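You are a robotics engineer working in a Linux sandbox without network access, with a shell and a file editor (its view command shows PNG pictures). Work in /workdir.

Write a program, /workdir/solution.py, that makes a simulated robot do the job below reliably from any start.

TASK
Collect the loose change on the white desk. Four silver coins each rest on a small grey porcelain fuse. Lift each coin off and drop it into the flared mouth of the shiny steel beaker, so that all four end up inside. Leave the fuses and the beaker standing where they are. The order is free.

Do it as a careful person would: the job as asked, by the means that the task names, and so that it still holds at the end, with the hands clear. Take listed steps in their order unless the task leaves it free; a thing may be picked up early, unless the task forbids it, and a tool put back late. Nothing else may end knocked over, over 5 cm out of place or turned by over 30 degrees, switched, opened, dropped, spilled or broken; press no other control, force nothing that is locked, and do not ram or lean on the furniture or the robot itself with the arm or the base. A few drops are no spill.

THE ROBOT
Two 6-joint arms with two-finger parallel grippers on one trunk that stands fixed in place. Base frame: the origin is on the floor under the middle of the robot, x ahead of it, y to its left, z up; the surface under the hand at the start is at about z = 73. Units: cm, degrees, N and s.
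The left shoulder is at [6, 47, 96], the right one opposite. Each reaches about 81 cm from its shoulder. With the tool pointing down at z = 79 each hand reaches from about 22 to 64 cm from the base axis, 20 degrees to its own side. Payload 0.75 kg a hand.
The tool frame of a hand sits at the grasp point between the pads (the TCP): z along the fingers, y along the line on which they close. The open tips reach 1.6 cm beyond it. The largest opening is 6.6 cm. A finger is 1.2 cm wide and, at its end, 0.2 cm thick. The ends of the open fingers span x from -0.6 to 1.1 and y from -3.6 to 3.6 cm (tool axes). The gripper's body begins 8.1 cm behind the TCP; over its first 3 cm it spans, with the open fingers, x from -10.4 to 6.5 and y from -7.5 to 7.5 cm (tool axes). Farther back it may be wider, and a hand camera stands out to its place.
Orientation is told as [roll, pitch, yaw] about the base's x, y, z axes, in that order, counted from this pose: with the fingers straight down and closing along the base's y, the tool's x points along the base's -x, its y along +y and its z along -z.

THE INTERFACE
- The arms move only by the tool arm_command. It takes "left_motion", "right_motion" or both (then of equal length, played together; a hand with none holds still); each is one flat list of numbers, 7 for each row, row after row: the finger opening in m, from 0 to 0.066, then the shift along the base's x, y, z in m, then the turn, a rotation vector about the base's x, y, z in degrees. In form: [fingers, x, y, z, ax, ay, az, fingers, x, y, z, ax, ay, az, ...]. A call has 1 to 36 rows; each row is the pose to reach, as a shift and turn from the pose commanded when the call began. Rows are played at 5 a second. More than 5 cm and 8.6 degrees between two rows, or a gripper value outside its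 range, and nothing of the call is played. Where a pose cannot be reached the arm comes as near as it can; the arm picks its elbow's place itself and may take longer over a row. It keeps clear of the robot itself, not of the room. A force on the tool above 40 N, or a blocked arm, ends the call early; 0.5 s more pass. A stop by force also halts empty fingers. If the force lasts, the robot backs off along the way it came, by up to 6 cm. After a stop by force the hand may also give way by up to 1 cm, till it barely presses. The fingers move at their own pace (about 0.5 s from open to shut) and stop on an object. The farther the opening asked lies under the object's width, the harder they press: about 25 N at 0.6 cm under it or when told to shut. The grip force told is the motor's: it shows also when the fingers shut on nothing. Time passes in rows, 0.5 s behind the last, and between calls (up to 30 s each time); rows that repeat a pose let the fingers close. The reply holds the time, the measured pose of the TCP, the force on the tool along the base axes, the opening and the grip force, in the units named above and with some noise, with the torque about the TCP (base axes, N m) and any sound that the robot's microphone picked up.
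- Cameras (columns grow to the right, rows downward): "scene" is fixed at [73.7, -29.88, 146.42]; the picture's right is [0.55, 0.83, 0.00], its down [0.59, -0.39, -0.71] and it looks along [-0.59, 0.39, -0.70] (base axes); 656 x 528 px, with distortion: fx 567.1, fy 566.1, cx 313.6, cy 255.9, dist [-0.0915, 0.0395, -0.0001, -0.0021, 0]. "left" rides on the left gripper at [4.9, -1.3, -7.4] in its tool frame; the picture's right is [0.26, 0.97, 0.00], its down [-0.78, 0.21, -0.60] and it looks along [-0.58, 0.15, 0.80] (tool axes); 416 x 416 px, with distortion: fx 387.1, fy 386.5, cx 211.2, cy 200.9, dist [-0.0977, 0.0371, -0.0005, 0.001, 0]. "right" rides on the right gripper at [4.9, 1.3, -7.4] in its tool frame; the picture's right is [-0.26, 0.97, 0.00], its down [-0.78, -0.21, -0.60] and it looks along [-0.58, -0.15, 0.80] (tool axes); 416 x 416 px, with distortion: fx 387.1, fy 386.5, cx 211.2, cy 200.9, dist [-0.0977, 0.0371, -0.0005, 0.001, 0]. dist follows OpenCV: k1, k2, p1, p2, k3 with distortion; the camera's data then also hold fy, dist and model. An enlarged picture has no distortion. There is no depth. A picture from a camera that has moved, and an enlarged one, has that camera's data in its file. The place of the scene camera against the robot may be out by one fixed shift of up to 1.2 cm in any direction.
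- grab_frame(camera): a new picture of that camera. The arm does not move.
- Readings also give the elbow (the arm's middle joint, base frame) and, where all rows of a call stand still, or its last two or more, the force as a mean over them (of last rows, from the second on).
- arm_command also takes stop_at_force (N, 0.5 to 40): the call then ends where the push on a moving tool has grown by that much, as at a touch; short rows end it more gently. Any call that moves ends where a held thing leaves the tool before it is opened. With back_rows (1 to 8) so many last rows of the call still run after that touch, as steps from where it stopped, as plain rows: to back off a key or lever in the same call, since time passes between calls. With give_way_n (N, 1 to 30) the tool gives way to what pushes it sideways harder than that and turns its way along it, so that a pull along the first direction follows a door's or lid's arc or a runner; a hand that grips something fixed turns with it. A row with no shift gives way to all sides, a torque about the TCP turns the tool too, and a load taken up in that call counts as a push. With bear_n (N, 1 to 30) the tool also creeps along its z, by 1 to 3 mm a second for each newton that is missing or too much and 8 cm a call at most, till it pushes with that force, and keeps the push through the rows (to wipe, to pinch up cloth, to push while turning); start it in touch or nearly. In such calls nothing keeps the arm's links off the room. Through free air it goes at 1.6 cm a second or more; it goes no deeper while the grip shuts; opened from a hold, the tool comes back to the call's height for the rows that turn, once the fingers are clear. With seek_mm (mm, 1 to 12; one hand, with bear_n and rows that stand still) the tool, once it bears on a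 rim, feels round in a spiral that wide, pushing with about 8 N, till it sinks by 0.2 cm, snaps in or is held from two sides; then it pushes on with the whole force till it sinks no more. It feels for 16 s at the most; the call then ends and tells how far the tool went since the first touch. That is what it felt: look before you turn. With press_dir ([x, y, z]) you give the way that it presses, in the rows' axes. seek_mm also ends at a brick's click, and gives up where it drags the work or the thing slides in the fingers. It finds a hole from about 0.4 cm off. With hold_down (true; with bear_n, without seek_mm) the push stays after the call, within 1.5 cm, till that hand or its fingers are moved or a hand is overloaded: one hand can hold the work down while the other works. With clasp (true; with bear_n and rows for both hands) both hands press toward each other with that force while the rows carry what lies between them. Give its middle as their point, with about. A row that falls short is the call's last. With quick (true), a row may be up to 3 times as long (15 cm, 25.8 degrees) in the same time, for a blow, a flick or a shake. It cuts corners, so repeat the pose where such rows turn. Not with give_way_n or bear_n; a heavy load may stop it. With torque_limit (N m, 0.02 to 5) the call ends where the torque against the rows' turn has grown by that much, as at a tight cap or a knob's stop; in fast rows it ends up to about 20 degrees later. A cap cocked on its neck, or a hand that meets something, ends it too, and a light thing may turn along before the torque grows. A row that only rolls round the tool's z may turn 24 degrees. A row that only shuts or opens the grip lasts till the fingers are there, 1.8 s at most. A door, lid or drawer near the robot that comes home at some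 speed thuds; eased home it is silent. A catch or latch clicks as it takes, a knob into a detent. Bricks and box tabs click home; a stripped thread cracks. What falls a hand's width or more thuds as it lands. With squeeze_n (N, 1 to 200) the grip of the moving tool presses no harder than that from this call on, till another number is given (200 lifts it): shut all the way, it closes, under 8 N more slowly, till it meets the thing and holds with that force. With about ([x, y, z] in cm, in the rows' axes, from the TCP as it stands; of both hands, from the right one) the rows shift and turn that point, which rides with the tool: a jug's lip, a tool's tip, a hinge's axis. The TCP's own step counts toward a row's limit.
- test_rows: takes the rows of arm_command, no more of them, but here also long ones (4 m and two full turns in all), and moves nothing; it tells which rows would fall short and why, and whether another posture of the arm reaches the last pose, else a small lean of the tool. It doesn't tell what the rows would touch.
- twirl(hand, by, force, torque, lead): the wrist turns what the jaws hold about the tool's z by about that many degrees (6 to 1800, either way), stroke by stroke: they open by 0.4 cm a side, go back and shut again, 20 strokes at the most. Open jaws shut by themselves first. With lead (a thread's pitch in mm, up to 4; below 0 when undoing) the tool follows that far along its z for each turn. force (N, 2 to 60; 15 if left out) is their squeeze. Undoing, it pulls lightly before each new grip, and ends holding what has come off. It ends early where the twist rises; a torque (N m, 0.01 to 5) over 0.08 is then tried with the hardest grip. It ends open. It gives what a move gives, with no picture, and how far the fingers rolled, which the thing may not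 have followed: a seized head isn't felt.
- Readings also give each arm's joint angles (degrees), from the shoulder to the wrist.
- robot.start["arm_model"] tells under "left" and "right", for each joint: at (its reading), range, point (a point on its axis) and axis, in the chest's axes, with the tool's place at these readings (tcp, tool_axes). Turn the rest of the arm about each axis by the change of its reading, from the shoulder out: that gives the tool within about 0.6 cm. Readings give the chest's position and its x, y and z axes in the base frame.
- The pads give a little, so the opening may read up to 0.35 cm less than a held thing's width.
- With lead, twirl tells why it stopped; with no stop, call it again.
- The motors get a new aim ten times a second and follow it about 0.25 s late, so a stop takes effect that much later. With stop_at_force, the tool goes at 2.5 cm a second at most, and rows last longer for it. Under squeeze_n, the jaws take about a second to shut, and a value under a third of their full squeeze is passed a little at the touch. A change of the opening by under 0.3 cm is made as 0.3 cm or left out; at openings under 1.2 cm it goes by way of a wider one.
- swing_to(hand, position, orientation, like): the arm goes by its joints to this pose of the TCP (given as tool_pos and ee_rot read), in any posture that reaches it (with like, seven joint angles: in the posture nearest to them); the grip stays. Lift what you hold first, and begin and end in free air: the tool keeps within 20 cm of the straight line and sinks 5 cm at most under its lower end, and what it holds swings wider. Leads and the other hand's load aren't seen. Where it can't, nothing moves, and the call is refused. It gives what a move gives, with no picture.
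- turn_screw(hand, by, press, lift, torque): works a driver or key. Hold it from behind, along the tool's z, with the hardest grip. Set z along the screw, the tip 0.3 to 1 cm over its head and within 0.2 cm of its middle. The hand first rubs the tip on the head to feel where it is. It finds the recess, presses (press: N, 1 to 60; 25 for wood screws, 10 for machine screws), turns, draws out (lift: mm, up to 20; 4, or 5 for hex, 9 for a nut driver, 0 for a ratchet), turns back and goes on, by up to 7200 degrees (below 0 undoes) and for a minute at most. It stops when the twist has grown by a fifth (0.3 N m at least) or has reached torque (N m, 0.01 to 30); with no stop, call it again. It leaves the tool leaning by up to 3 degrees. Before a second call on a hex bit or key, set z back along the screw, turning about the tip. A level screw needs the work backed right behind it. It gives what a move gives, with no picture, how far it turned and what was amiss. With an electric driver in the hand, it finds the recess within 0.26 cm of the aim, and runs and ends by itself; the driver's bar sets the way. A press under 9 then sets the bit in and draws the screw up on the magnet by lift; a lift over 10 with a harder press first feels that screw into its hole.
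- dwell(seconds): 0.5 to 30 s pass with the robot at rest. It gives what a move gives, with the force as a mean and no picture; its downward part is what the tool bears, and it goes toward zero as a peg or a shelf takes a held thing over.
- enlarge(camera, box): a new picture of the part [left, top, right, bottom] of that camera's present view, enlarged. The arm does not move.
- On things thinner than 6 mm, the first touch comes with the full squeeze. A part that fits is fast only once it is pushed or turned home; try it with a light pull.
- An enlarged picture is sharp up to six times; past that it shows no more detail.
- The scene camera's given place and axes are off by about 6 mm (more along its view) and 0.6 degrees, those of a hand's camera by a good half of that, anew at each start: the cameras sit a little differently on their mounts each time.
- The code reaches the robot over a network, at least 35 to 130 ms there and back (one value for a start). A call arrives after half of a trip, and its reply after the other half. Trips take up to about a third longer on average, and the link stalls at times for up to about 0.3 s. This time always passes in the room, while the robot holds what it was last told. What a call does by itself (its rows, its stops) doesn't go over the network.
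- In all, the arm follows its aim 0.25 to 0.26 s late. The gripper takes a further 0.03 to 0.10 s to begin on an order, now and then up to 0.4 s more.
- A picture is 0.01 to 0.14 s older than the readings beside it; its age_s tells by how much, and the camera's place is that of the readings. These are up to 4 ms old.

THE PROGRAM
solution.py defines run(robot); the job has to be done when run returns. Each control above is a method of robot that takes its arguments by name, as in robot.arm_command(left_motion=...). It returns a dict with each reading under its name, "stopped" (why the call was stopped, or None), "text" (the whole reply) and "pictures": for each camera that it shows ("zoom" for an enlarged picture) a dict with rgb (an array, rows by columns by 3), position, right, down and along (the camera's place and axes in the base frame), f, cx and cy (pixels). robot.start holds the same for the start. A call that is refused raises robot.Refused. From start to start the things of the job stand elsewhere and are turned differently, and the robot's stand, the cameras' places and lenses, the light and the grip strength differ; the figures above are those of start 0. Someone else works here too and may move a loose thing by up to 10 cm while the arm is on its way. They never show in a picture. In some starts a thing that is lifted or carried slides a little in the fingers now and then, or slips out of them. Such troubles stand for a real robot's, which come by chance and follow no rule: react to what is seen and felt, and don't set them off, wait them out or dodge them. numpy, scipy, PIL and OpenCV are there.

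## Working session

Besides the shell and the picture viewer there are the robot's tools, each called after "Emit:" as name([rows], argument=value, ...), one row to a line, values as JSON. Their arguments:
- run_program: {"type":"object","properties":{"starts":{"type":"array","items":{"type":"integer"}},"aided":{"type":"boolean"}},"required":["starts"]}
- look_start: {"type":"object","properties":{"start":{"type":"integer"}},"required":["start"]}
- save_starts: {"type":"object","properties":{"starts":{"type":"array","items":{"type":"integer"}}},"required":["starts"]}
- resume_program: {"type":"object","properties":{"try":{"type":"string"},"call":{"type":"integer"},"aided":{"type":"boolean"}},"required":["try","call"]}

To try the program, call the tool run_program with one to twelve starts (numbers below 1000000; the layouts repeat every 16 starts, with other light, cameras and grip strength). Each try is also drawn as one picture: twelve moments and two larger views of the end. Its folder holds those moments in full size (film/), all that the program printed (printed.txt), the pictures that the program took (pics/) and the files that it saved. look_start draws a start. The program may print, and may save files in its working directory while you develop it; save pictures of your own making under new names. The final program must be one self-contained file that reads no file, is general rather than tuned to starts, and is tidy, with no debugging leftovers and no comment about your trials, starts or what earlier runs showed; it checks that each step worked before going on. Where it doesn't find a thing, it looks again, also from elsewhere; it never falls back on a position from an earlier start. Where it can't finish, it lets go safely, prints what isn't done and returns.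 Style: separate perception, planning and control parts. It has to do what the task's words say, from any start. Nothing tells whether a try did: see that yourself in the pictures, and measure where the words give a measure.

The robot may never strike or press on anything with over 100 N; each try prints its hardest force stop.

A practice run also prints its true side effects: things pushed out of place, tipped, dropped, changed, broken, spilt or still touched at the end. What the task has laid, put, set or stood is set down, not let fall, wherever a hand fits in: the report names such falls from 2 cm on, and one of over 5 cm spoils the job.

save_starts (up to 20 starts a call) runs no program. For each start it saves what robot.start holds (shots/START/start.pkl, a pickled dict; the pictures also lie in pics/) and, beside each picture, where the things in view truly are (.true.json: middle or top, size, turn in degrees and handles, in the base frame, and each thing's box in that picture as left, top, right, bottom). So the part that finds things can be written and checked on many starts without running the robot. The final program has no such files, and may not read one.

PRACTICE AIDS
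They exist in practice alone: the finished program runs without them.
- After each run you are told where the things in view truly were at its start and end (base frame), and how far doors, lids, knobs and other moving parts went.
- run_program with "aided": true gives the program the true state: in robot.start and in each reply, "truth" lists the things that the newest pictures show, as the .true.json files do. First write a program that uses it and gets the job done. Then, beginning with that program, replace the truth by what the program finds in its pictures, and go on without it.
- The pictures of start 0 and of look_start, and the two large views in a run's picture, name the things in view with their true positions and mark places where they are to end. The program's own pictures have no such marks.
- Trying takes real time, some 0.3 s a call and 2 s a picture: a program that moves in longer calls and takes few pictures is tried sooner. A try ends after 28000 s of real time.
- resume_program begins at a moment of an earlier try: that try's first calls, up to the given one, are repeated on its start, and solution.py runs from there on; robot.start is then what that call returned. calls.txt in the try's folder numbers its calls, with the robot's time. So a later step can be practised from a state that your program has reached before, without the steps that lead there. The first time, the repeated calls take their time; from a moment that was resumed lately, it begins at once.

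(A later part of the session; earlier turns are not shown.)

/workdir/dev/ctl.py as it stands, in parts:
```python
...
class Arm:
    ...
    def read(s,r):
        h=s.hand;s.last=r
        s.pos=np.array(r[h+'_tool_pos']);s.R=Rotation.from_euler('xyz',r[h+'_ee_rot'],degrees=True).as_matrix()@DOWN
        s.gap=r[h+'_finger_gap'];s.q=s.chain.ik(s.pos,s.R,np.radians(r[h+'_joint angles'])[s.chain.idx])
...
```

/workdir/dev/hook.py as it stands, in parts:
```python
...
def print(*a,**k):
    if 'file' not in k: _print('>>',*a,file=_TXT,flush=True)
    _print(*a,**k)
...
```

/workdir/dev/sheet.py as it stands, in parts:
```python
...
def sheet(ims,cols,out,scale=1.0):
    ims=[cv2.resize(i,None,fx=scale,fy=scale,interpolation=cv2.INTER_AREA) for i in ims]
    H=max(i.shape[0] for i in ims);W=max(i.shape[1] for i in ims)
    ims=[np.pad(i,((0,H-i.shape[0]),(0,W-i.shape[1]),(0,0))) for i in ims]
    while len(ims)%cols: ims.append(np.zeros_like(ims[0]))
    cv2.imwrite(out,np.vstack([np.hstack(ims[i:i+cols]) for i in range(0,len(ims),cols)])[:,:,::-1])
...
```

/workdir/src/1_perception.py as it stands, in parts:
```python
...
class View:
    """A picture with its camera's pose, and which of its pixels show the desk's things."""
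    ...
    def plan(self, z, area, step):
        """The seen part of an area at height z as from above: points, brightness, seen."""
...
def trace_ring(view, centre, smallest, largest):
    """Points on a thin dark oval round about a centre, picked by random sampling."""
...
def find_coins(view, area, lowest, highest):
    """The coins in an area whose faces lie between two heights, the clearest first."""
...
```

View /workdir/runs/006_start0/film.png

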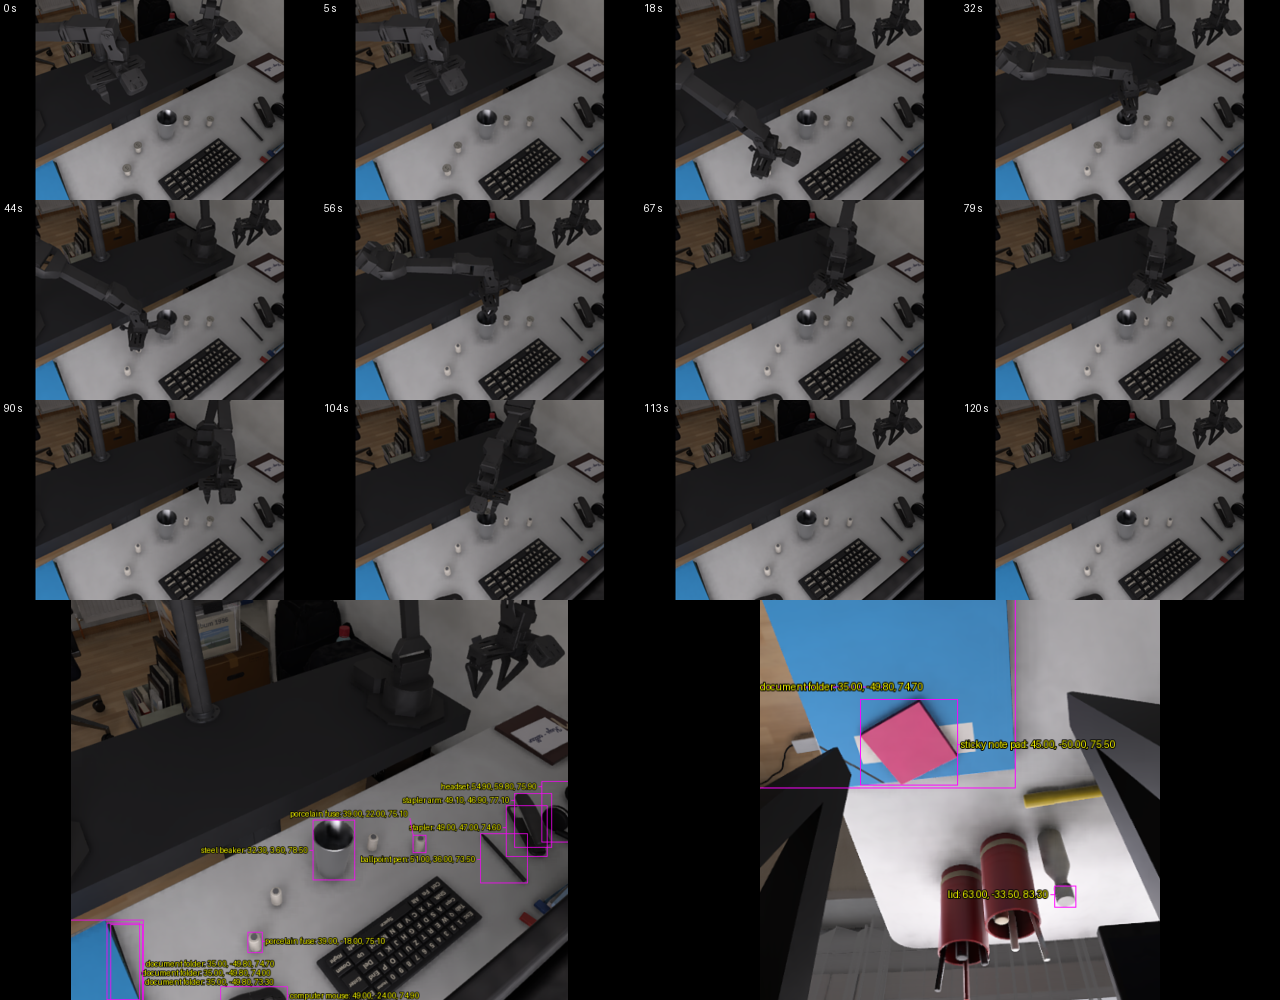

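Emit:
run_program(starts=[1,3,4,5,7,11])

```text
start 1: the program ran to its end; ended at 108 s after 100 calls; force stops 0; side effects: none; picture: runs/007_start1/film.png
truly, at the start (base frame, cm): coin middle [44.0, -23.0, 77.4], turned -90.0 degrees; steel beaker middle [31.2, -5.2, 78.5], turned -54.0 degrees; coin middle [38.0, -15.0, 77.4], turned -90.0 degrees; coin middle [38.0, 9.0, 77.4], turned -90.0 degrees; coin middle [44.0, 17.0, 77.4], turned -90.0 degrees; porcelain fuse middle [38.0, 9.0, 75.1], turned -90.0 degrees; porcelain fuse middle [44.0, 17.0, 75.1], turned -90.0 degrees; keyboard fn key middle [53.5, 9.9, 74.3], slid to -0.0 (shut 0.0, open 0.3); keyboard ctrl key middle [53.4, 12.8, 74.3], slid to -0.0 (shut 0.0, open 0.3); keyboard alt key middle [53.6, 7.0, 74.3], slid to -0.0 (shut 0.0, open 0.3); porcelain fuse middle [38.0, -15.0, 75.1], turned -90.0 degrees; keyboard shift key middle [55.5, 11.9, 74.3], slid to -0.0 (shut 0.0, open 0.3); keyboard y key middle [55.6, 8.5, 74.3], slid to -0.0 (shut 0.0, open 0.3); keyboard x key middle [55.7, 6.6, 74.3], slid to -0.0 (shut 0.0, open 0.3); keyboard c key middle [55.7, 4.7, 74.3], slid to -0.0 (shut 0.0, open 0.3); keyboard space key middle [53.8, -0.6, 74.3], slid to -0.0 (shut 0.0, open 0.3)
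truly, at the end (base frame, cm): coin middle [32.0, -5.1, 73.5], turned -58.0 degrees; steel beaker middle [31.2, -5.2, 78.5], turned -54.0 degrees; coin middle [31.7, -4.6, 73.7], turned 46.0 degrees; coin middle [31.2, -5.3, 73.9], turned 103.0 degrees; coin middle [30.8, -5.9, 74.2], turned -113.0 degrees; document folder middle [40.0, -54.8, 74.7], turned -88.0 degrees; document folder middle [40.0, -54.8, 74.0], turned -90.0 degrees; document folder middle [40.0, -54.8, 73.3], turned -91.0 degrees; sticky note pad middle [50.0, -55.0, 75.5], turned -65.0 degrees; porcelain fuse middle [44.0, -23.0, 75.1], turned -90.0 degrees; computer mouse middle [54.0, -29.0, 74.9], turned -10.0 degrees; porcelain fuse middle [44.0, 17.0, 75.1], turned -90.0 degrees; porcelain fuse middle [38.0, -15.0, 75.1], turned -90.0 degrees; highlighter middle [60.0, -36.5, 73.9], turned -85.0 degrees; lid middle [68.0, -38.5, 83.3], turned -90.0 degrees; pencil middle [69.9, -42.8, 81.9], turned 94.0 degrees
truly, parts that move: keyboard fn key slides from 0 (shut) to 3 (open) mm: -0 at the start, -0 to -0 on the way, -0 at the end; keyboard ctrl key slides from 0 (shut) to 3 (open) mm: -0 at the start, -0 to -0 on the way, -0 at the end; keyboard alt key slides from 0 (shut) to 3 (open) mm: -0 at the start, -0 to -0 on the way, -0 at the end; keyboard shift key slides from 0 (shut) to 3 (open) mm: -0 at the start, -0 to -0 on the way, -0 at the end; keyboard y key slides from 0 (shut) to 3 (open) mm: -0 at the start, -0 to -0 on the way, -0 at the end; keyboard x key slides from 0 (shut) to 3 (open) mm: -0 at the start, -0 to -0 on the way, -0 at the end; keyboard c key slides from 0 (shut) to 3 (open) mm: -0 at the start, -0 to -0 on the way, -0 at the end; keyboard space key slides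 from 0 (shut) to 3 (open) mm: -0 at the start, -0 to -0 on the way, -0 at the end
no beaker
no beaker
no beaker

start 3: the program ran to its end; ended at 110 s after 101 calls; force stops 0; side effects: none; picture: runs/007_start3/film.png
truly, at the start (base frame, cm): coin middle [44.0, -18.0, 77.4], turned -90.0 degrees; steel beaker middle [33.1, -0.6, 78.5], turned -43.0 degrees; coin middle [38.0, -10.0, 77.4], turned -90.0 degrees; coin middle [38.0, 14.0, 77.4], turned -90.0 degrees; coin middle [44.0, 22.0, 77.4], turned -90.0 degrees; porcelain fuse middle [38.0, -10.0, 75.1], turned -90.0 degrees; porcelain fuse middle [38.0, 14.0, 75.1], turned -90.0 degrees; porcelain fuse middle [44.0, 22.0, 75.1], turned -90.0 degrees; porcelain fuse middle [44.0, -18.0, 75.1], turned -90.0 degrees; keyboard ctrl key middle [53.3, 17.8, 74.3], slid to -0.0 (shut 0.0, open 0.3); keyboard fn key middle [53.4, 14.9, 74.3], slid to -0.0 (shut 0.0, open 0.3); keyboard alt key middle [53.6, 12.0, 74.3], slid to -0.0 (shut 0.0, open 0.3); keyboard shift key middle [55.5, 16.9, 74.3], slid to -0.0 (shut 0.0, open 0.3); keyboard y key middle [55.6, 13.6, 74.3], slid to -0.0 (shut 0.0, open 0.3); keyboard x key middle [55.7, 11.6, 74.3], slid to -0.0 (shut 0.0, open 0.3); keyboard caps key middle [57.6, 17.5, 74.3], slid to -0.0 (shut 0.0, open 0.3)
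truly, at the end (base frame, cm): steel beaker middle [33.1, -0.6, 78.5], turned -43.0 degrees; coin middle [33.5, -1.2, 73.9], turned -104.0 degrees; coin middle [33.3, -0.5, 74.2], turned -115.0 degrees; document folder middle [40.0, -49.8, 74.7], turned -88.0 degrees; document folder middle [40.0, -49.8, 74.0], turned -89.0 degrees; document folder middle [40.0, -49.8, 73.3], turned -91.0 degrees; sticky note pad middle [50.0, -50.0, 75.5], turned -65.0 degrees; stapler arm middle [54.1, 46.9, 77.1], turned to -0.0 degrees (shut 0.0, open 9.0); porcelain fuse middle [44.0, 22.0, 75.1], turned -90.0 degrees; stapler middle [54.0, 47.0, 74.6], turned -30.0 degrees; ballpoint pen middle [56.0, 36.0, 73.5], turned -10.0 degrees; porcelain fuse middle [44.0, -18.0, 75.1], turned -90.0 degrees; porcelain fuse middle [38.0, 14.0, 75.1], turned -90.0 degrees; computer mouse middle [54.0, -24.0, 74.9], turned -10.0 degrees; headset middle [59.9, 59.8, 75.9], turned -82.0 degrees; highlighter middle [60.0, -31.5, 73.9], turned -85.0 degrees
truly, parts that move: keyboard ctrl key slides from 0 (shut) to 3 (open) mm: -0 at the start, -0 to -0 on the way, -0 at the end; keyboard fn key slides from 0 (shut) to 3 (open) mm: -0 at the start, -0 to -0 on the way, -0 at the end; keyboard alt key slides from 0 (shut) to 3 (open) mm: -0 at the start, -0 to -0 on the way, -0 at the end; keyboard shift key slides from 0 (shut) to 3 (open) mm: -0 at the start, -0 to -0 on the way, -0 at the end; keyboard y key slides from 0 (shut) to 3 (open) mm: -0 at the start, -0 to -0 on the way, -0 at the end; keyboard x key slides from 0 (shut) to 3 (open) mm: -0 at the start, -0 to -0 on the way, -0 at the end; keyboard caps key slides from 0 (shut) to 3 (open) mm: -0 at the start, -0 to -0 on the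 way, -0 at the end; stapler arm turns from 0 (shut) to 9 (open) degrees: -0 at the start, -0 to -0 on the way, -0 at the end
no beaker
no beaker

start 4: the program ran to its end; ended at 110 s after 105 calls; force stops 0; side effects: none; picture: runs/007_start4/film.png
truly, at the start (base frame, cm): coin middle [44.0, -23.0, 77.4], turned -90.0 degrees; steel beaker middle [38.2, -1.5, 78.5], turned 43.0 degrees; coin middle [38.0, -15.0, 77.4], turned -90.0 degrees; coin middle [38.0, 9.0, 77.4], turned -90.0 degrees; coin middle [44.0, 17.0, 77.4], turned -90.0 degrees; porcelain fuse middle [38.0, -15.0, 75.1], turned -90.0 degrees; porcelain fuse middle [44.0, -23.0, 75.1], turned -90.0 degrees; keyboard right key middle [54.2, -12.6, 74.3], slid to -0.0 (shut 0.0, open 0.3); keyboard left key middle [54.1, -8.8, 74.3], slid to -0.0 (shut 0.0, open 0.3); porcelain fuse middle [38.0, 9.0, 75.1], turned -90.0 degrees; keyboard down key middle [56.3, -12.5, 74.3], slid to -0.0 (shut 0.0, open 0.3); keyboard up key middle [56.2, -8.7, 74.3], slid to -0.0 (shut 0.0, open 0.3); keyboard space key middle [53.8, -0.6, 74.3], slid to -0.0 (shut 0.0, open 0.3); keyboard dot key middle [56.1, -5.4, 74.3], slid to -0.0 (shut 0.0, open 0.3); keyboard m key middle [56.0, -3.0, 74.3], slid to -0.0 (shut 0.0, open 0.3); computer mouse middle [54.0, -29.0, 74.9], turned -10.0 degrees
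truly, at the end (base frame, cm): coin middle [38.5, -1.6, 73.5], turned -72.0 degrees; steel beaker middle [38.2, -1.5, 78.5], turned 43.0 degrees; coin middle [38.2, -1.4, 73.7], turned -82.0 degrees; coin middle [37.6, -1.4, 73.9], turned 72.0 degrees; coin middle [38.9, -0.9, 74.2], turned -112.0 degrees; document folder middle [40.0, -54.8, 74.7], turned -88.0 degrees; document folder middle [40.0, -54.8, 74.0], turned -89.0 degrees; document folder middle [40.0, -54.8, 73.3], turned -91.0 degrees; stapler arm middle [54.1, 41.9, 77.1], turned to -0.0 degrees (shut 0.0, open 9.0); sticky note pad middle [50.0, -55.0, 75.5], turned -65.0 degrees; porcelain fuse middle [44.0, -23.0, 75.1], turned -90.0 degrees; stapler middle [54.0, 42.0, 74.6], turned -30.0 degrees; computer mouse middle [54.0, -29.0, 74.9], turned -10.0 degrees; headset middle [59.9, 54.8, 75.9], turned -82.0 degrees; porcelain fuse middle [38.0, -15.0, 75.1], turned -90.0 degrees; ballpoint pen middle [56.0, 31.0, 73.5], turned -10.0 degrees
truly, parts that move: keyboard right key slides from 0 (shut) to 3 (open) mm: -0 at the start, -0 to -0 on the way, -0 at the end; keyboard left key slides from 0 (shut) to 3 (open) mm: -0 at the start, -0 to -0 on the way, -0 at the end; keyboard down key slides from 0 (shut) to 3 (open) mm: -0 at the start, -0 to -0 on the way, -0 at the end; keyboard up key slides from 0 (shut) to 3 (open) mm: -0 at the start, -0 to -0 on the way, -0 at the end; keyboard space key slides from 0 (shut) to 3 (open) mm: -0 at the start, -0 to -0 on the way, -0 at the end; keyboard dot key slides from 0 (shut) to 3 (open) mm: -0 at the start, -0 to -0 on the way, -0 at the end; keyboard m key slides from 0 (shut) to 3 (open) mm: -0 at the start, -0 to -0 on the way, -0 at the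 end; stapler arm turns from 0 (shut) to 9 (open) degrees: -0 at the start, -0 to -0 on the way, -0 at the end
no beaker
no beaker

start 5: the program ran to its end; ended at 110 s after 100 calls; force stops 0; side effects: none; picture: runs/007_start5/film.png
truly, at the start (base frame, cm): coin middle [39.0, -18.0, 77.4], turned -90.0 degrees; steel beaker middle [30.6, 2.9, 78.5], turned -49.0 degrees; coin middle [33.0, -10.0, 77.4], turned -90.0 degrees; coin middle [33.0, 14.0, 77.4], turned -90.0 degrees; coin middle [39.0, 22.0, 77.4], turned -90.0 degrees; porcelain fuse middle [33.0, -10.0, 75.1], turned -90.0 degrees; porcelain fuse middle [39.0, -18.0, 75.1], turned -90.0 degrees; porcelain fuse middle [33.0, 14.0, 75.1], turned -90.0 degrees; porcelain fuse middle [39.0, 22.0, 75.1], turned -90.0 degrees; keyboard right key middle [49.2, -7.6, 74.3], slid to -0.0 (shut 0.0, open 0.3); keyboard left key middle [49.1, -3.8, 74.3], slid to -0.0 (shut 0.0, open 0.3); computer mouse middle [49.0, -24.0, 74.9], turned -10.0 degrees; keyboard down key middle [51.3, -7.5, 74.3], slid to -0.0 (shut 0.0, open 0.3); keyboard fn key middle [48.4, 14.9, 74.3], slid to -0.0 (shut 0.0, open 0.3); keyboard alt key middle [48.6, 12.0, 74.3], slid to -0.0 (shut 0.0, open 0.3); keyboard ctrl key middle [48.3, 17.8, 74.3], slid to -0.0 (shut 0.0, open 0.3)
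truly, at the end (base frame, cm): coin middle [39.0, -18.0, 77.4], turned -90.0 degrees; steel beaker middle [30.6, 2.9, 78.5], turned -49.0 degrees; document folder middle [35.0, -49.8, 74.7], turned -88.0 degrees; document folder middle [35.0, -49.8, 74.0], turned -89.0 degrees; document folder middle [35.0, -49.8, 73.3], turned -91.0 degrees; stapler arm middle [49.1, 46.9, 77.1], turned to -0.0 degrees (shut 0.0, open 9.0); sticky note pad middle [45.0, -50.0, 75.5], turned -65.0 degrees; stapler middle [49.0, 47.0, 74.6], turned -30.0 degrees; porcelain fuse middle [39.0, 22.0, 75.1], turned -90.0 degrees; ballpoint pen middle [51.0, 36.0, 73.5], turned -10.0 degrees; headset middle [54.9, 59.8, 75.9], turned -82.0 degrees; porcelain fuse middle [39.0, -18.0, 75.1], turned -90.0 degrees; computer mouse middle [49.0, -24.0, 74.9], turned -10.0 degrees; lid middle [63.0, -33.5, 83.3], turned -90.0 degrees; highlighter middle [55.0, -31.5, 73.9], turned -85.0 degrees; porcelain fuse middle [33.0, 14.0, 75.1], turned -90.0 degrees
truly, parts that move: keyboard right key slides from 0 (shut) to 3 (open) mm: -0 at the start, -0 to -0 on the way, -0 at the end; keyboard left key slides from 0 (shut) to 3 (open) mm: -0 at the start, -0 to -0 on the way, -0 at the end; keyboard down key slides from 0 (shut) to 3 (open) mm: -0 at the start, -0 to -0 on the way, -0 at the end; keyboard fn key slides from 0 (shut) to 3 (open) mm: -0 at the start, -0 to -0 on the way, -0 at the end; keyboard alt key slides from 0 (shut) to 3 (open) mm: -0 at the start, -0 to -0 on the way, -0 at the end; keyboard ctrl key slides from 0 (shut) to 3 (open) mm: -0 at the start, -0 to -0 on the way, -0 at the end; stapler arm turns from 0 (shut) to 9 (open) degrees: -0 at the start, -0 to -0 on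 the way, -0 at the end; keyboard up key slides from 0 (shut) to 3 (open) mm: -0 at the start, -0 to -0 on the way, -0 at the end
no coin shows near [ 39. -18.  77.]
no coin shows near [37. 29. 65.]

start 7: the program ran to its end; ended at 129 s after 114 calls; force stops 0; side effects: none; picture: runs/007_start7/film.png
truly, at the start (base frame, cm): coin middle [39.0, -13.0, 77.4], turned -90.0 degrees; steel beaker middle [40.8, 6.7, 78.5], turned 96.0 degrees; coin middle [33.0, -5.0, 77.4], turned -90.0 degrees; coin middle [33.0, 19.0, 77.4], turned -90.0 degrees; coin middle [39.0, 27.0, 77.4], turned -90.0 degrees; porcelain fuse middle [33.0, -5.0, 75.1], turned -90.0 degrees; porcelain fuse middle [39.0, -13.0, 75.1], turned -90.0 degrees; porcelain fuse middle [39.0, 27.0, 75.1], turned -90.0 degrees; porcelain fuse middle [33.0, 19.0, 75.1], turned -90.0 degrees; keyboard ctrl key middle [48.3, 22.8, 74.3], slid to -0.0 (shut 0.0, open 0.3); keyboard fn key middle [48.4, 19.9, 74.3], slid to -0.0 (shut 0.0, open 0.3); keyboard shift key middle [50.5, 21.9, 74.3], slid to -0.0 (shut 0.0, open 0.3); keyboard alt key middle [48.6, 17.0, 74.3], slid to -0.0 (shut 0.0, open 0.3); keyboard y key middle [50.6, 18.6, 74.3], slid to -0.0 (shut 0.0, open 0.3); keyboard caps key middle [52.6, 22.5, 74.3], slid to -0.0 (shut 0.0, open 0.3); keyboard x key middle [50.7, 16.6, 74.3], slid to -0.0 (shut 0.0, open 0.3)
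truly, at the end (base frame, cm): steel beaker middle [40.8, 6.7, 78.5], turned 96.0 degrees; coin middle [41.5, 6.8, 74.2], turned -108.0 degrees; document folder middle [35.0, -44.8, 74.7], turned -88.0 degrees; document folder middle [35.0, -44.8, 74.0], turned -89.0 degrees; document folder middle [35.0, -44.8, 73.3], turned -91.0 degrees; sticky note pad middle [45.0, -45.0, 75.5], turned -65.0 degrees; porcelain fuse middle [39.0, 27.0, 75.1], turned -90.0 degrees; ballpoint pen middle [51.0, 41.0, 73.5], turned -10.0 degrees; porcelain fuse middle [33.0, 19.0, 75.1], turned -90.0 degrees; keyboard ctrl key middle [48.3, 22.8, 74.3], slid to -0.0 (shut 0.0, open 0.3); keyboard shift key middle [50.5, 21.9, 74.3], slid to -0.0 (shut 0.0, open 0.3); keyboard fn key middle [48.4, 19.9, 74.3], slid to -0.0 (shut 0.0, open 0.3); lid middle [63.0, -28.5, 83.3], turned -90.0 degrees; keyboard caps key middle [52.6, 22.5, 74.3], slid to -0.0 (shut 0.0, open 0.3); pencil middle [64.9, -32.8, 81.9], turned 94.0 degrees; highlighter middle [55.0, -26.5, 73.9], turned -85.0 degrees
truly, parts that move: keyboard ctrl key slides from 0 (shut) to 3 (open) mm: -0 at the start, -0 to -0 on the way, -0 at the end; keyboard fn key slides from 0 (shut) to 3 (open) mm: -0 at the start, -0 to -0 on the way, -0 at the end; keyboard shift key slides from 0 (shut) to 3 (open) mm: -0 at the start, -0 to -0 on the way, -0 at the end; keyboard alt key slides from 0 (shut) to 3 (open) mm: -0 at the start, -0 to -0 on the way, -0 at the end; keyboard y key slides from 0 (shut) to 3 (open) mm: -0 at the start, -0 to -0 on the way, -0 at the end; keyboard caps key slides from 0 (shut) to 3 (open) mm: -0 at the start, -0 to -0 on the way, -0 at the end; keyboard x key slides from 0 (shut) to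 3 (open) mm: -0 at the start, -0 to -0 on the way, -0 at the end; keyboard right key slides from 0 (shut) to 3 (open) mm: -0 at the start, -0 to -0 on the way, -0 at the end
no beaker
no beaker

start 11: the program ran to its end; ended at 110 s after 99 calls; force stops 0; side effects: none; picture: runs/007_start11/film.png
truly, at the start (base frame, cm): coin middle [39.0, -13.0, 77.4], turned -90.0 degrees; steel beaker middle [35.6, 8.9, 78.5], turned -180.0 degrees; coin middle [33.0, -5.0, 77.4], turned -90.0 degrees; coin middle [33.0, 19.0, 77.4], turned -90.0 degrees; coin middle [39.0, 27.0, 77.4], turned -90.0 degrees; porcelain fuse middle [33.0, -5.0, 75.1], turned -90.0 degrees; porcelain fuse middle [39.0, -13.0, 75.1], turned -90.0 degrees; keyboard right key middle [49.2, -2.6, 74.3], slid to -0.0 (shut 0.0, open 0.3); computer mouse middle [49.0, -19.0, 74.9], turned -10.0 degrees; keyboard left key middle [49.1, 1.2, 74.3], slid to -0.0 (shut 0.0, open 0.3); keyboard down key middle [51.3, -2.6, 74.3], slid to -0.0 (shut 0.0, open 0.3); keyboard up key middle [51.2, 1.3, 74.3], slid to -0.0 (shut 0.0, open 0.3); enter key middle [54.5, -2.4, 74.3], slid to -0.0 (shut 0.0, open 0.3); keyboard dot key middle [51.1, 4.6, 74.3], slid to -0.0 (shut 0.0, open 0.3); keyboard del key middle [53.3, 1.4, 74.3], slid to -0.0 (shut 0.0, open 0.3); porcelain fuse middle [39.0, 27.0, 75.1], turned -90.0 degrees
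truly, at the end (base frame, cm): coin middle [35.3, 8.1, 73.5], turned -63.0 degrees; steel beaker middle [35.6, 8.9, 78.5], turned -180.0 degrees; coin middle [35.5, 9.4, 73.9], turned -60.0 degrees; document folder middle [35.0, -44.8, 74.7], turned -88.0 degrees; document folder middle [35.0, -44.8, 74.0], turned -90.0 degrees; document folder middle [35.0, -44.8, 73.3], turned -91.0 degrees; sticky note pad middle [45.0, -45.0, 75.5], turned -65.0 degrees; porcelain fuse middle [39.0, 27.0, 75.1], turned -90.0 degrees; ballpoint pen middle [51.0, 41.0, 73.5], turned -10.0 degrees; porcelain fuse middle [33.0, 19.0, 75.1], turned -90.0 degrees; keyboard ctrl key middle [48.4, 22.8, 74.3], slid to -0.0 (shut 0.0, open 0.3); lid middle [63.0, -28.5, 83.3], turned -90.0 degrees; keyboard shift key middle [50.5, 21.9, 74.3], slid to -0.0 (shut 0.0, open 0.3); keyboard fn key middle [48.5, 19.9, 74.3], slid to -0.0 (shut 0.0, open 0.3); keyboard caps key middle [52.6, 22.5, 74.3], slid to -0.0 (shut 0.0, open 0.3); pencil middle [64.9, -32.8, 81.9], turned 94.0 degrees
truly, parts that move: keyboard right key slides from 0 (shut) to 3 (open) mm: -0 at the start, -0 to -0 on the way, -0 at the end; keyboard left key slides from 0 (shut) to 3 (open) mm: -0 at the start, -0 to -0 on the way, -0 at the end; keyboard down key slides from 0 (shut) to 3 (open) mm: -0 at the start, -0 to -0 on the way, -0 at the end; keyboard up key slides from 0 (shut) to 3 (open) mm: -0 at the start, -0 to -0 on the way, -0 at the end; enter key slides from 0 (shut) to 3 (open) mm: -0 at the start, -0 to -0 on the way, -0 at the end; keyboard dot key slides from 0 (shut) to 3 (open) mm: -0 at the start, -0 to -0 on the way, -0 at the end; keyboard del key slides from 0 (shut) to 3 (open) mm: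 -0 at the start, -0 to -0 on the way, -0 at the end; stapler arm turns from 0 (shut) to 9 (open) degrees: -0 at the start, -0 to -0 on the way, -0 at the end
no beaker
no beaker
```

```bash
cd /workdir; cat dev/sheet.py dev/tperc.py; grep -h find_mouth runs/007_start*/trace.txt | tr '\n' ';' | cut -c1-2500; echo; cat runs/007_start5/trace.txt | grep -v 'find_coins $' | cut -c1-200 | head -40
```

```text
import pickle,numpy as np,cv2,sys
def sheet(ims,cols,out,scale=1.0):
    ims=[cv2.resize(i,None,fx=scale,fy=scale,interpolation=cv2.INTER_AREA) for i in ims]
    H=max(i.shape[0] for i in ims);W=max(i.shape[1] for i in ims)
    ims=[np.pad(i,((0,H-i.shape[0]),(0,W-i.shape[1]),(0,0))) for i in ims]
    while len(ims)%cols: ims.append(np.zeros_like(ims[0]))
    cv2.imwrite(out,np.vstack([np.hstack(ims[i:i+cols]) for i in range(0,len(ims),cols)])[:,:,::-1])
if __name__=='__main__':
    log=pickle.load(open(sys.argv[1]+'/log.pkl','rb'))
    sheet([e['pic']['rgb'] for e in log if 'pic' in e],7,'dev/a.png',0.55)
import sys,pickle,json,time; sys.path.insert(0,'/workdir/dev')
exec(open('/workdir/src/0_head.py').read()+open('/workdir/src/1_perception.py').read())
from geo import toolR
np.set_printoptions(precision=2,suppress=True,linewidth=200)
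def handview(e,m,E=np.eye(3)):
    R=e['R']@E;v=View(e['pic'],e['pos']+R@m.place,R@m.axes)
    for s in(-1,1):v.hide(e['pos']+finger_hull(s,e['gap'],6.5)@R.T)
    return v
if __name__=='__main__':
  M=pickle.load(open('/workdir/dev/mounts.pkl','rb'))
  for st in(0,1,7):
    log=pickle.load(open(f'/workdir/runs/004_start{st}/log.pkl','rb'))
    for h in('right','left'):
        es=[e for e in log if 'pic' in e and e['hand']==h];e=es[0]
        given=Mount(e['R'].T@(e['pic']['position']-e['pos']),e['R'].T@camera_axes(e['pic']))
        t=time.time();m=fit_mount([(e['pic'],e['gap']) for e in es[:3]],given);tip=np.array([.3,0,1.])
        print(st,h,'mount',(tip-m.place)@m.axes-(tip-M[st,h][0])@M[st,h][1],f'{time.time()-t:.1f}s')
        for e in es:
            v=handview(e,m)
            if e['tag']=='coin' and '-c' in sys.argv:
                t=time.time();cs=find_coins(v,square_around(e['target'],14),72.5,78.5)
                print('  ',e['h'],f'{time.time()-t:.1f}s',*[f'{c.place-e["target"]-[0,0,.1]} {np.degrees(c.normal[:2])} {c.quality:.2f}' for c in cs])
            if '-b' in sys.argv and e.get('h',0)>5:
                B=es[-1]['target'];b=find_mouth(v,WORK_AREA,84.,.4 if e['tag']=='beaker' else .7)
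                if b:print('  ',e['tag'],e['h'],b.place[:2]-B[:2],round(b.quality,2))
  if '-b' in sys.argv:
    for st in range(16):
        s=pickle.load(open(f'/workdir/shots/{st}/start.pkl','rb'));t=json.load(open(f'/workdir/shots/{st}/pics/000_scene.true.json'))['things']
        B=np.array([o['centre'] for o in t if 'beaker' in o['name']][0]);v=View(s['pictures']['scene']);b=find_mouth(v,WORK_AREA,84.)
        v.hide(at_height(B,84)+6*spokes(UP,12));b2=find_mouth(v,WORK_AREA,84.)
        print(st,b and (b.place[:2]-B[:2],round(b.quality,2)),b2 and (b2.place,round(b2.quality,2)))
    find_mouth [31.08 -4.33 84.  ] q0.77;    find_mouth None;    find_mouth None;    find_mouth [31.85 -4.66 84.  ] q0.63;    find_mouth None;    find_mouth [31.07 -4.31 84.  ] q0.79;    find_mouth [33.79  9.4  84.  ] q0.57;    find_mouth None;    find_mouth None;    find_mouth [35.37  8.5  84.  ] q0.80;    find_mouth [35.55  8.45 84.  ] q0.70;    find_mouth [33.77  9.32 84.  ] q0.61;    find_mouth [33.75 -0.28 84.  ] q0.77;    find_mouth None;    find_mouth None;    find_mouth [33.57 -0.67 84.  ] q0.58;    find_mouth [33.38 -0.5  84.  ] q0.54;    find_mouth [33.75 -0.25 84.  ] q0.83;    find_mouth [37.63 -2.02 84.  ] q0.73;    find_mouth [38.27 -1.82 84.  ] q0.92;    find_mouth [38.33 -1.71 84.  ] q0.80;    find_mouth None;    find_mouth None;    find_mouth [37.69 -1.93 84.  ] q0.68;    find_mouth [31.48  3.98 84.  ] q0.57;    find_mouth [30.87  2.69 84.  ] q0.65;    find_mouth [30.69  2.41 84.  ] q0.58;    find_mouth [30.72  2.43 84.  ] q0.59;    find_mouth [31.44  3.98 84.  ] q0.90;    find_mouth [39.94  7.52 84.  ] q0.67;    find_mouth None;    find_mouth None;    find_mouth [41.02  6.6  84.  ] q0.83;    find_mouth [41.28  6.55 84.  ] q0.58;    find_mouth [40.02  7.55 84.  ] q0.66;

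1 grab_frame {'camera': 'scene'}
    find_mouth [31.48  3.98 84.  ] q0.57
    find_coins [33.48 15.47 76.57][ 0.  -0.5] q1.00 [39.43 23.53 76.52][-0.1 -0.4] q1.00
    find_coins [39.44 23.51 76.54][-0.1 -0.5] q1.00 [36.8  29.07 64.56][  6.6 -11. ] q0.70
    find_coins [33.45 -8.46 76.37][-0.1 -0.4] q1.00
    find_coins [39.45 23.49 76.55][-0.1 -0.2] q1.00 [33.52 15.41 76.65][-0.1 -0.2] q1.00
    find_coins [39.44 23.52 76.52][ 0.1 -0.4] q1.00
    find_coins [ 39.44 -16.45  76.33][-0.1 -0.2] q1.00 [33.48 -8.48 76.42][-0.2 -0.3] q1.00
13 t=9.9 l 12 o=6.6 [30.85, 43.34, 102.47] [-0.7, -0.2, -8.4] gap 6.59 grip 0.0 F [9.5, -2.6, 5.4] 
14 t=12.3 r 9 o=6.6 [35.34, -18.29, 88.47] [0.8, 0.8, 42.3] gap 6.59 grip 0.1 F [1.3, 3.8, 6.9] 
15 grab_frame {'camera': 'right'}
    fit_mount [ 5.42  1.38 -7.87]
    find_coins [ 39.1  -18.36  77.5 ][-0.   1.9] q1.00
16 t=14.2 r 4 o=5.0 [39.38, -17.77, 88.44] [-1.3, 1.4, 41.3] gap 4.99 grip 0.0 F [-13.6, -11.6, -1.2] 
17 t=16.2 r 7 o=5.0 [39.1, -18.03, 81.11] [-1.3, 1.2, 41.1] gap 4.99 grip 0.0 F [3.0, 2.9, 6.2] 
18 grab_frame {'camera': 'right'}
    fit_mount [ 5.43  1.36 -7.86]
    find_coins [ 39.08 -18.17  77.48][ 0.3 -0.3] q1.00
19 t=18.4 r 6 o=5.0 [39.16, -18.05, 77.95] [-1.3, 1.2, 41.2] gap 4.99 grip 0.1 F [2.8, 3.4, 4.8] 
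20 grab_frame {'camera': 'right'}
>> no coin shows near [ 39. -18.  77.]
21 grab_frame {'camera': 'right'}
22 t=20.9 r 8 o=5.0 [39.45, -17.84, 88.67] [-1.2, 1.1, 41.3] gap 4.99 grip 0.0 F [-2.0, -1.0, -10.1] 
23 t=22.7 r 6 o=6.6 [30.16, -10.66, 88.62] [-1.2, 1.0, 54.0] gap 6.59 grip 0.1 F [8.8, 12.5, -1.0] 
24 grab_frame {'camera': 'right'}
    find_coins [ 33.22 -10.09  77.43][-0.5  0. ] q1.00
25 t=24.1 r 3 o=5.0 [33.3, -9.75, 88.61] [-1.6, 1.1, 53.9] gap 4.99 grip 0.0 F [-12.2, -14.9, -1.9] 
26 t=26.3 r 8 o=5.0 [33.14, -10.18, 80.9] [-1.3, 1.3, 53.4] gap 4.99 grip 0.0 F [1.6, 3.3, 5.2] 
27 grab_frame {'camera': 'right'}
    find_coins [ 33.17 -10.23  77.45][ 0.3 -0. ] q1.00
28 t=28.2 r 6 o=5.0 [33.23, -10.04, 77.94] [-1.2, 1.0, 53.9] gap 4.99 grip 0.1 F [1.3, 2.9, 5.2] 
29 grab_frame {'camera': 'right'}
    find_coins [ 33.15 -10.19  77.42][ 0.1 -0.2] q1.00
30 t=31.3 r 6 o=0.0 [33.19, -10.16, 77.79] [-1.2, 1.4, 53.9] gap 2.89 grip 13.4 F [-1.0, 0.6, 5.8] 
31 t=33.5 r 8 o=0.0 [33.27, -10.02, 79.16] [-1.2, 1.7, 54.0] gap 2.89 grip 13.6 F [-0.5, -1.7, -9.2] 
32 grab_frame {'camera': 'right'}
33 t=35.4 r 6 o=0.0 [33.3, -9.9, 88.66] [-1.1, 1.3, 53.9] gap 2.89 grip 13.1 F [-1.6, -0.7, -9.6] 
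34 t=37.8 r 9 o=0.0 [31.49, 4.17, 88.44] [-1.5, -2.6, 62.6] gap 2.89 grip 12.8 F [-12.4, -28.8, -4.6] 
35 grab_frame {'camera': 'right'}
    find_mouth [30.87  2.69 84.  ] q0.65
```

```bash
cd /workdir; cat > dev/logs.py <<'EOF'
import sys,pickle,json,time,glob,re; sys.path.insert(0,'/workdir/dev')
from sheet import sheet
exec(open('/workdir/src/0_head.py').read()+open('/workdir/src/1_perception.py').read())
np.set_printoptions(precision=2,suppress=True,linewidth=200)
def load(run):
    out=[]
    for e in pickle.load(open(run+'/log.pkl','rb')):
        pic=dict(e['pic']);pic['rgb']=cv2.imdecode(pic['rgb'],1)
        v=View(pic,e['place'],e['axes']);v.clear=np.unpackbits(e['clear'])[:v.clear.size].reshape(v.clear.shape).copy()
        e['view']=v;e['rgb']=pic['rgb'];e['run']=run;e['hand']=pic['rgb'].shape[:2]==(416,416);out.append(e)
    return out
def label(im,t):
    im=np.ascontiguousarray(im).copy();cv2.putText(im,t,(4,18),0,0.6,(255,255,0),2);return im
EOF
cat > dev/t3.py <<'EOF'
from logs import *
ims=[]
for r in sorted(glob.glob('/workdir/runs/007_start*')):
    for e in load(r):
        if e['fn']=='find_mouth' and e['hand'] and (e['out'] is None or len(ims)%3==2): ims.append(label(e['rgb'],f"{r[-7:]} {e['n']} {e['out'] and round(e['out'][1],2)}"))
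e=[e for e in load('/workdir/runs/007_start5') if e['n']==20][0]
ims=ims[:11]+[label(e['rgb'],'coin miss')]
sheet(ims,4,'/workdir/dev/a.png',0.9)
EOF
cd dev; python3 t3.py
```

```text
(no output)
```

View /workdir/dev/a.png

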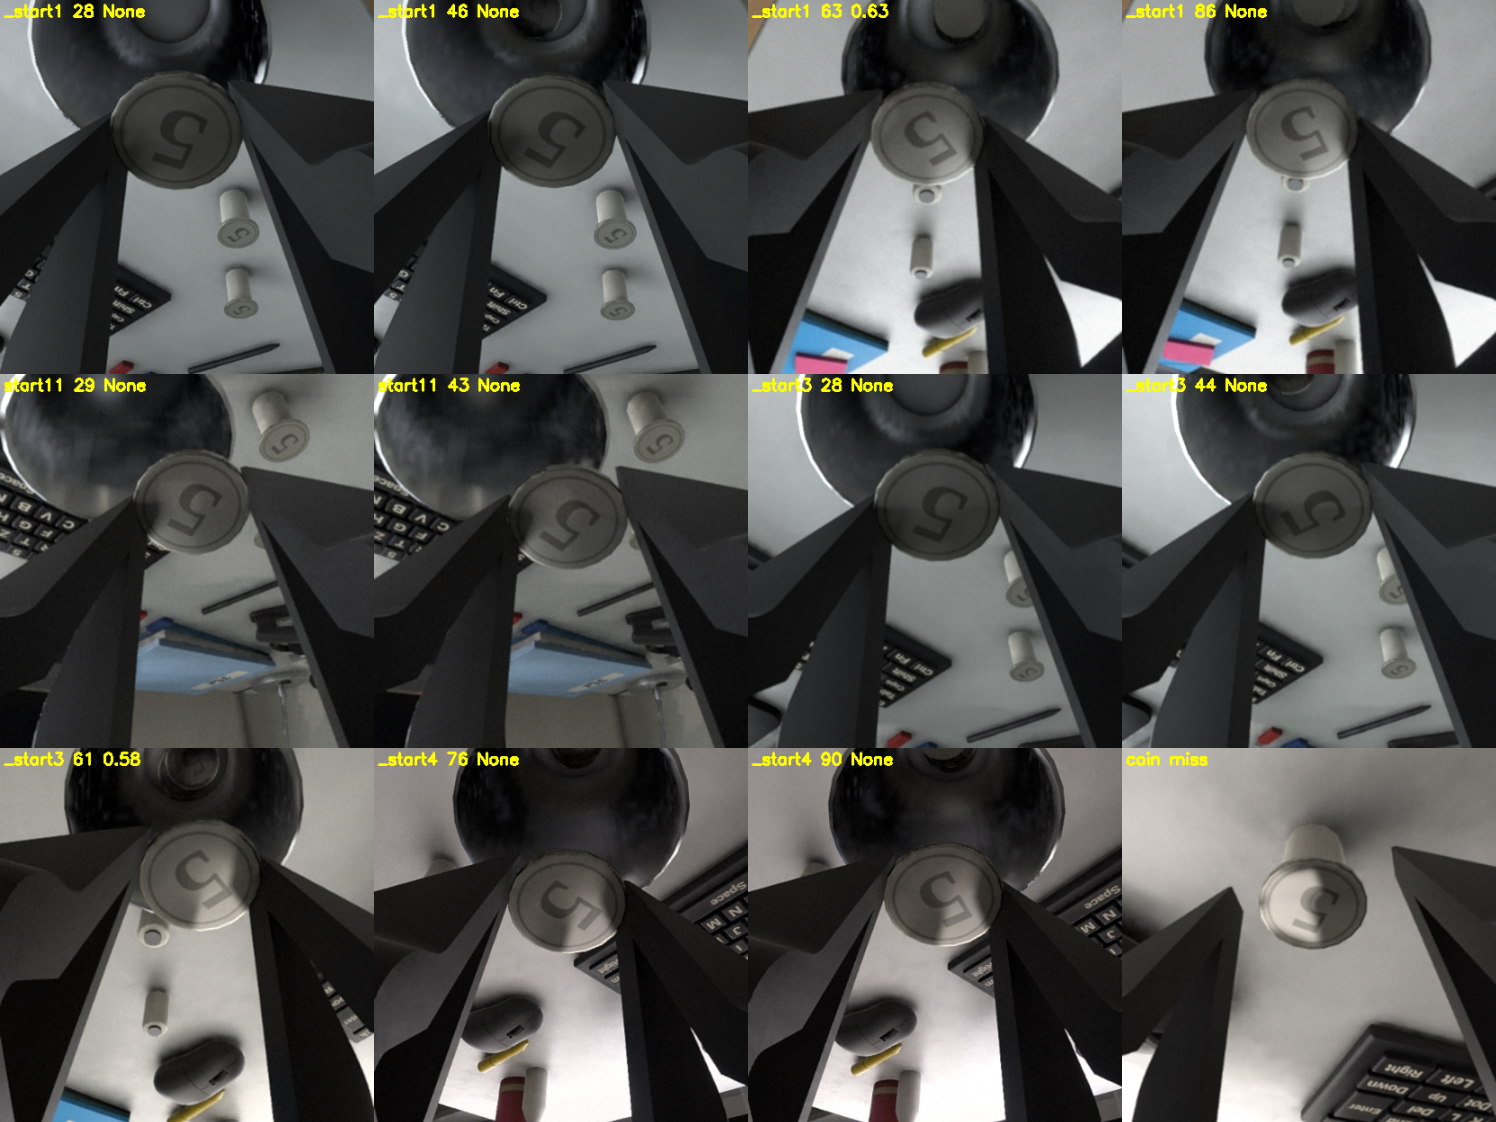

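```bash
cd /workdir/dev; cat > t3.py <<'EOF'
from logs import *
import logs
e=[e for e in load('/workdir/runs/007_start5') if e['n']==20][0]
v=e['view'];print(e['args'])
om=logs.measure_coin
def m(*a):
    t=trace_ring(*a); r=om(*a);print(a[1:],t and (len(t[0]),t[1]),r);return r
logs.measure_coin=m
print(find_coins(v,*e['args']))
p,s,seen=v.plan(77.45,e['args'][0],0.015)
im=(cv2.normalize(s,None,0,255,cv2.NORM_MINMAX)*np.where(seen,1,.5)).astype(np.uint8)
cv2.imwrite('a.png',np.hstack([im,cv2.resize(e['rgb'][60:240,130:310,1],im.shape[::-1],interpolation=cv2.INTER_CUBIC)]))
EOF
python3 t3.py
```

```text
(array([[ 36.09, -21.18],
       [ 42.09, -15.18]]), np.float64(76.8784345953178), np.float64(78.07843459531779))
(array([ 39.09, -18.18,  77.48]), np.float64(1.1223650281594508), np.float64(1.4621036243436796)) (43, np.float64(1.2730720345139723)) Coin(place=array([ 39.1 , -18.19,  77.45]), normal=array([-0., -0.,  1.]), quality=np.float64(0.65625))
(array([ 40.41, -18.6 ,  77.48]), np.float64(1.1223650281594508), np.float64(1.4621036243436796)) None None
(array([ 41.55, -18.36,  77.48]), np.float64(1.1223650281594508), np.float64(1.4621036243436796)) None None
(array([ 36.63, -17.4 ,  77.48]), np.float64(1.1223650281594508), np.float64(1.4621036243436796)) None None
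(array([ 37.23, -20.16,  77.48]), np.float64(1.1223650281594508), np.float64(1.4621036243436796)) None None
(array([ 39.69, -20.76,  77.48]), np.float64(1.1223650281594508), np.float64(1.4621036243436796)) None None
(array([ 38.43, -20.76,  77.48]), np.float64(1.1223650281594508), np.float64(1.4621036243436796)) None None
(array([ 41.25, -16.5 ,  77.48]), np.float64(1.1223650281594508), np.float64(1.4621036243436796)) None None
[]
```

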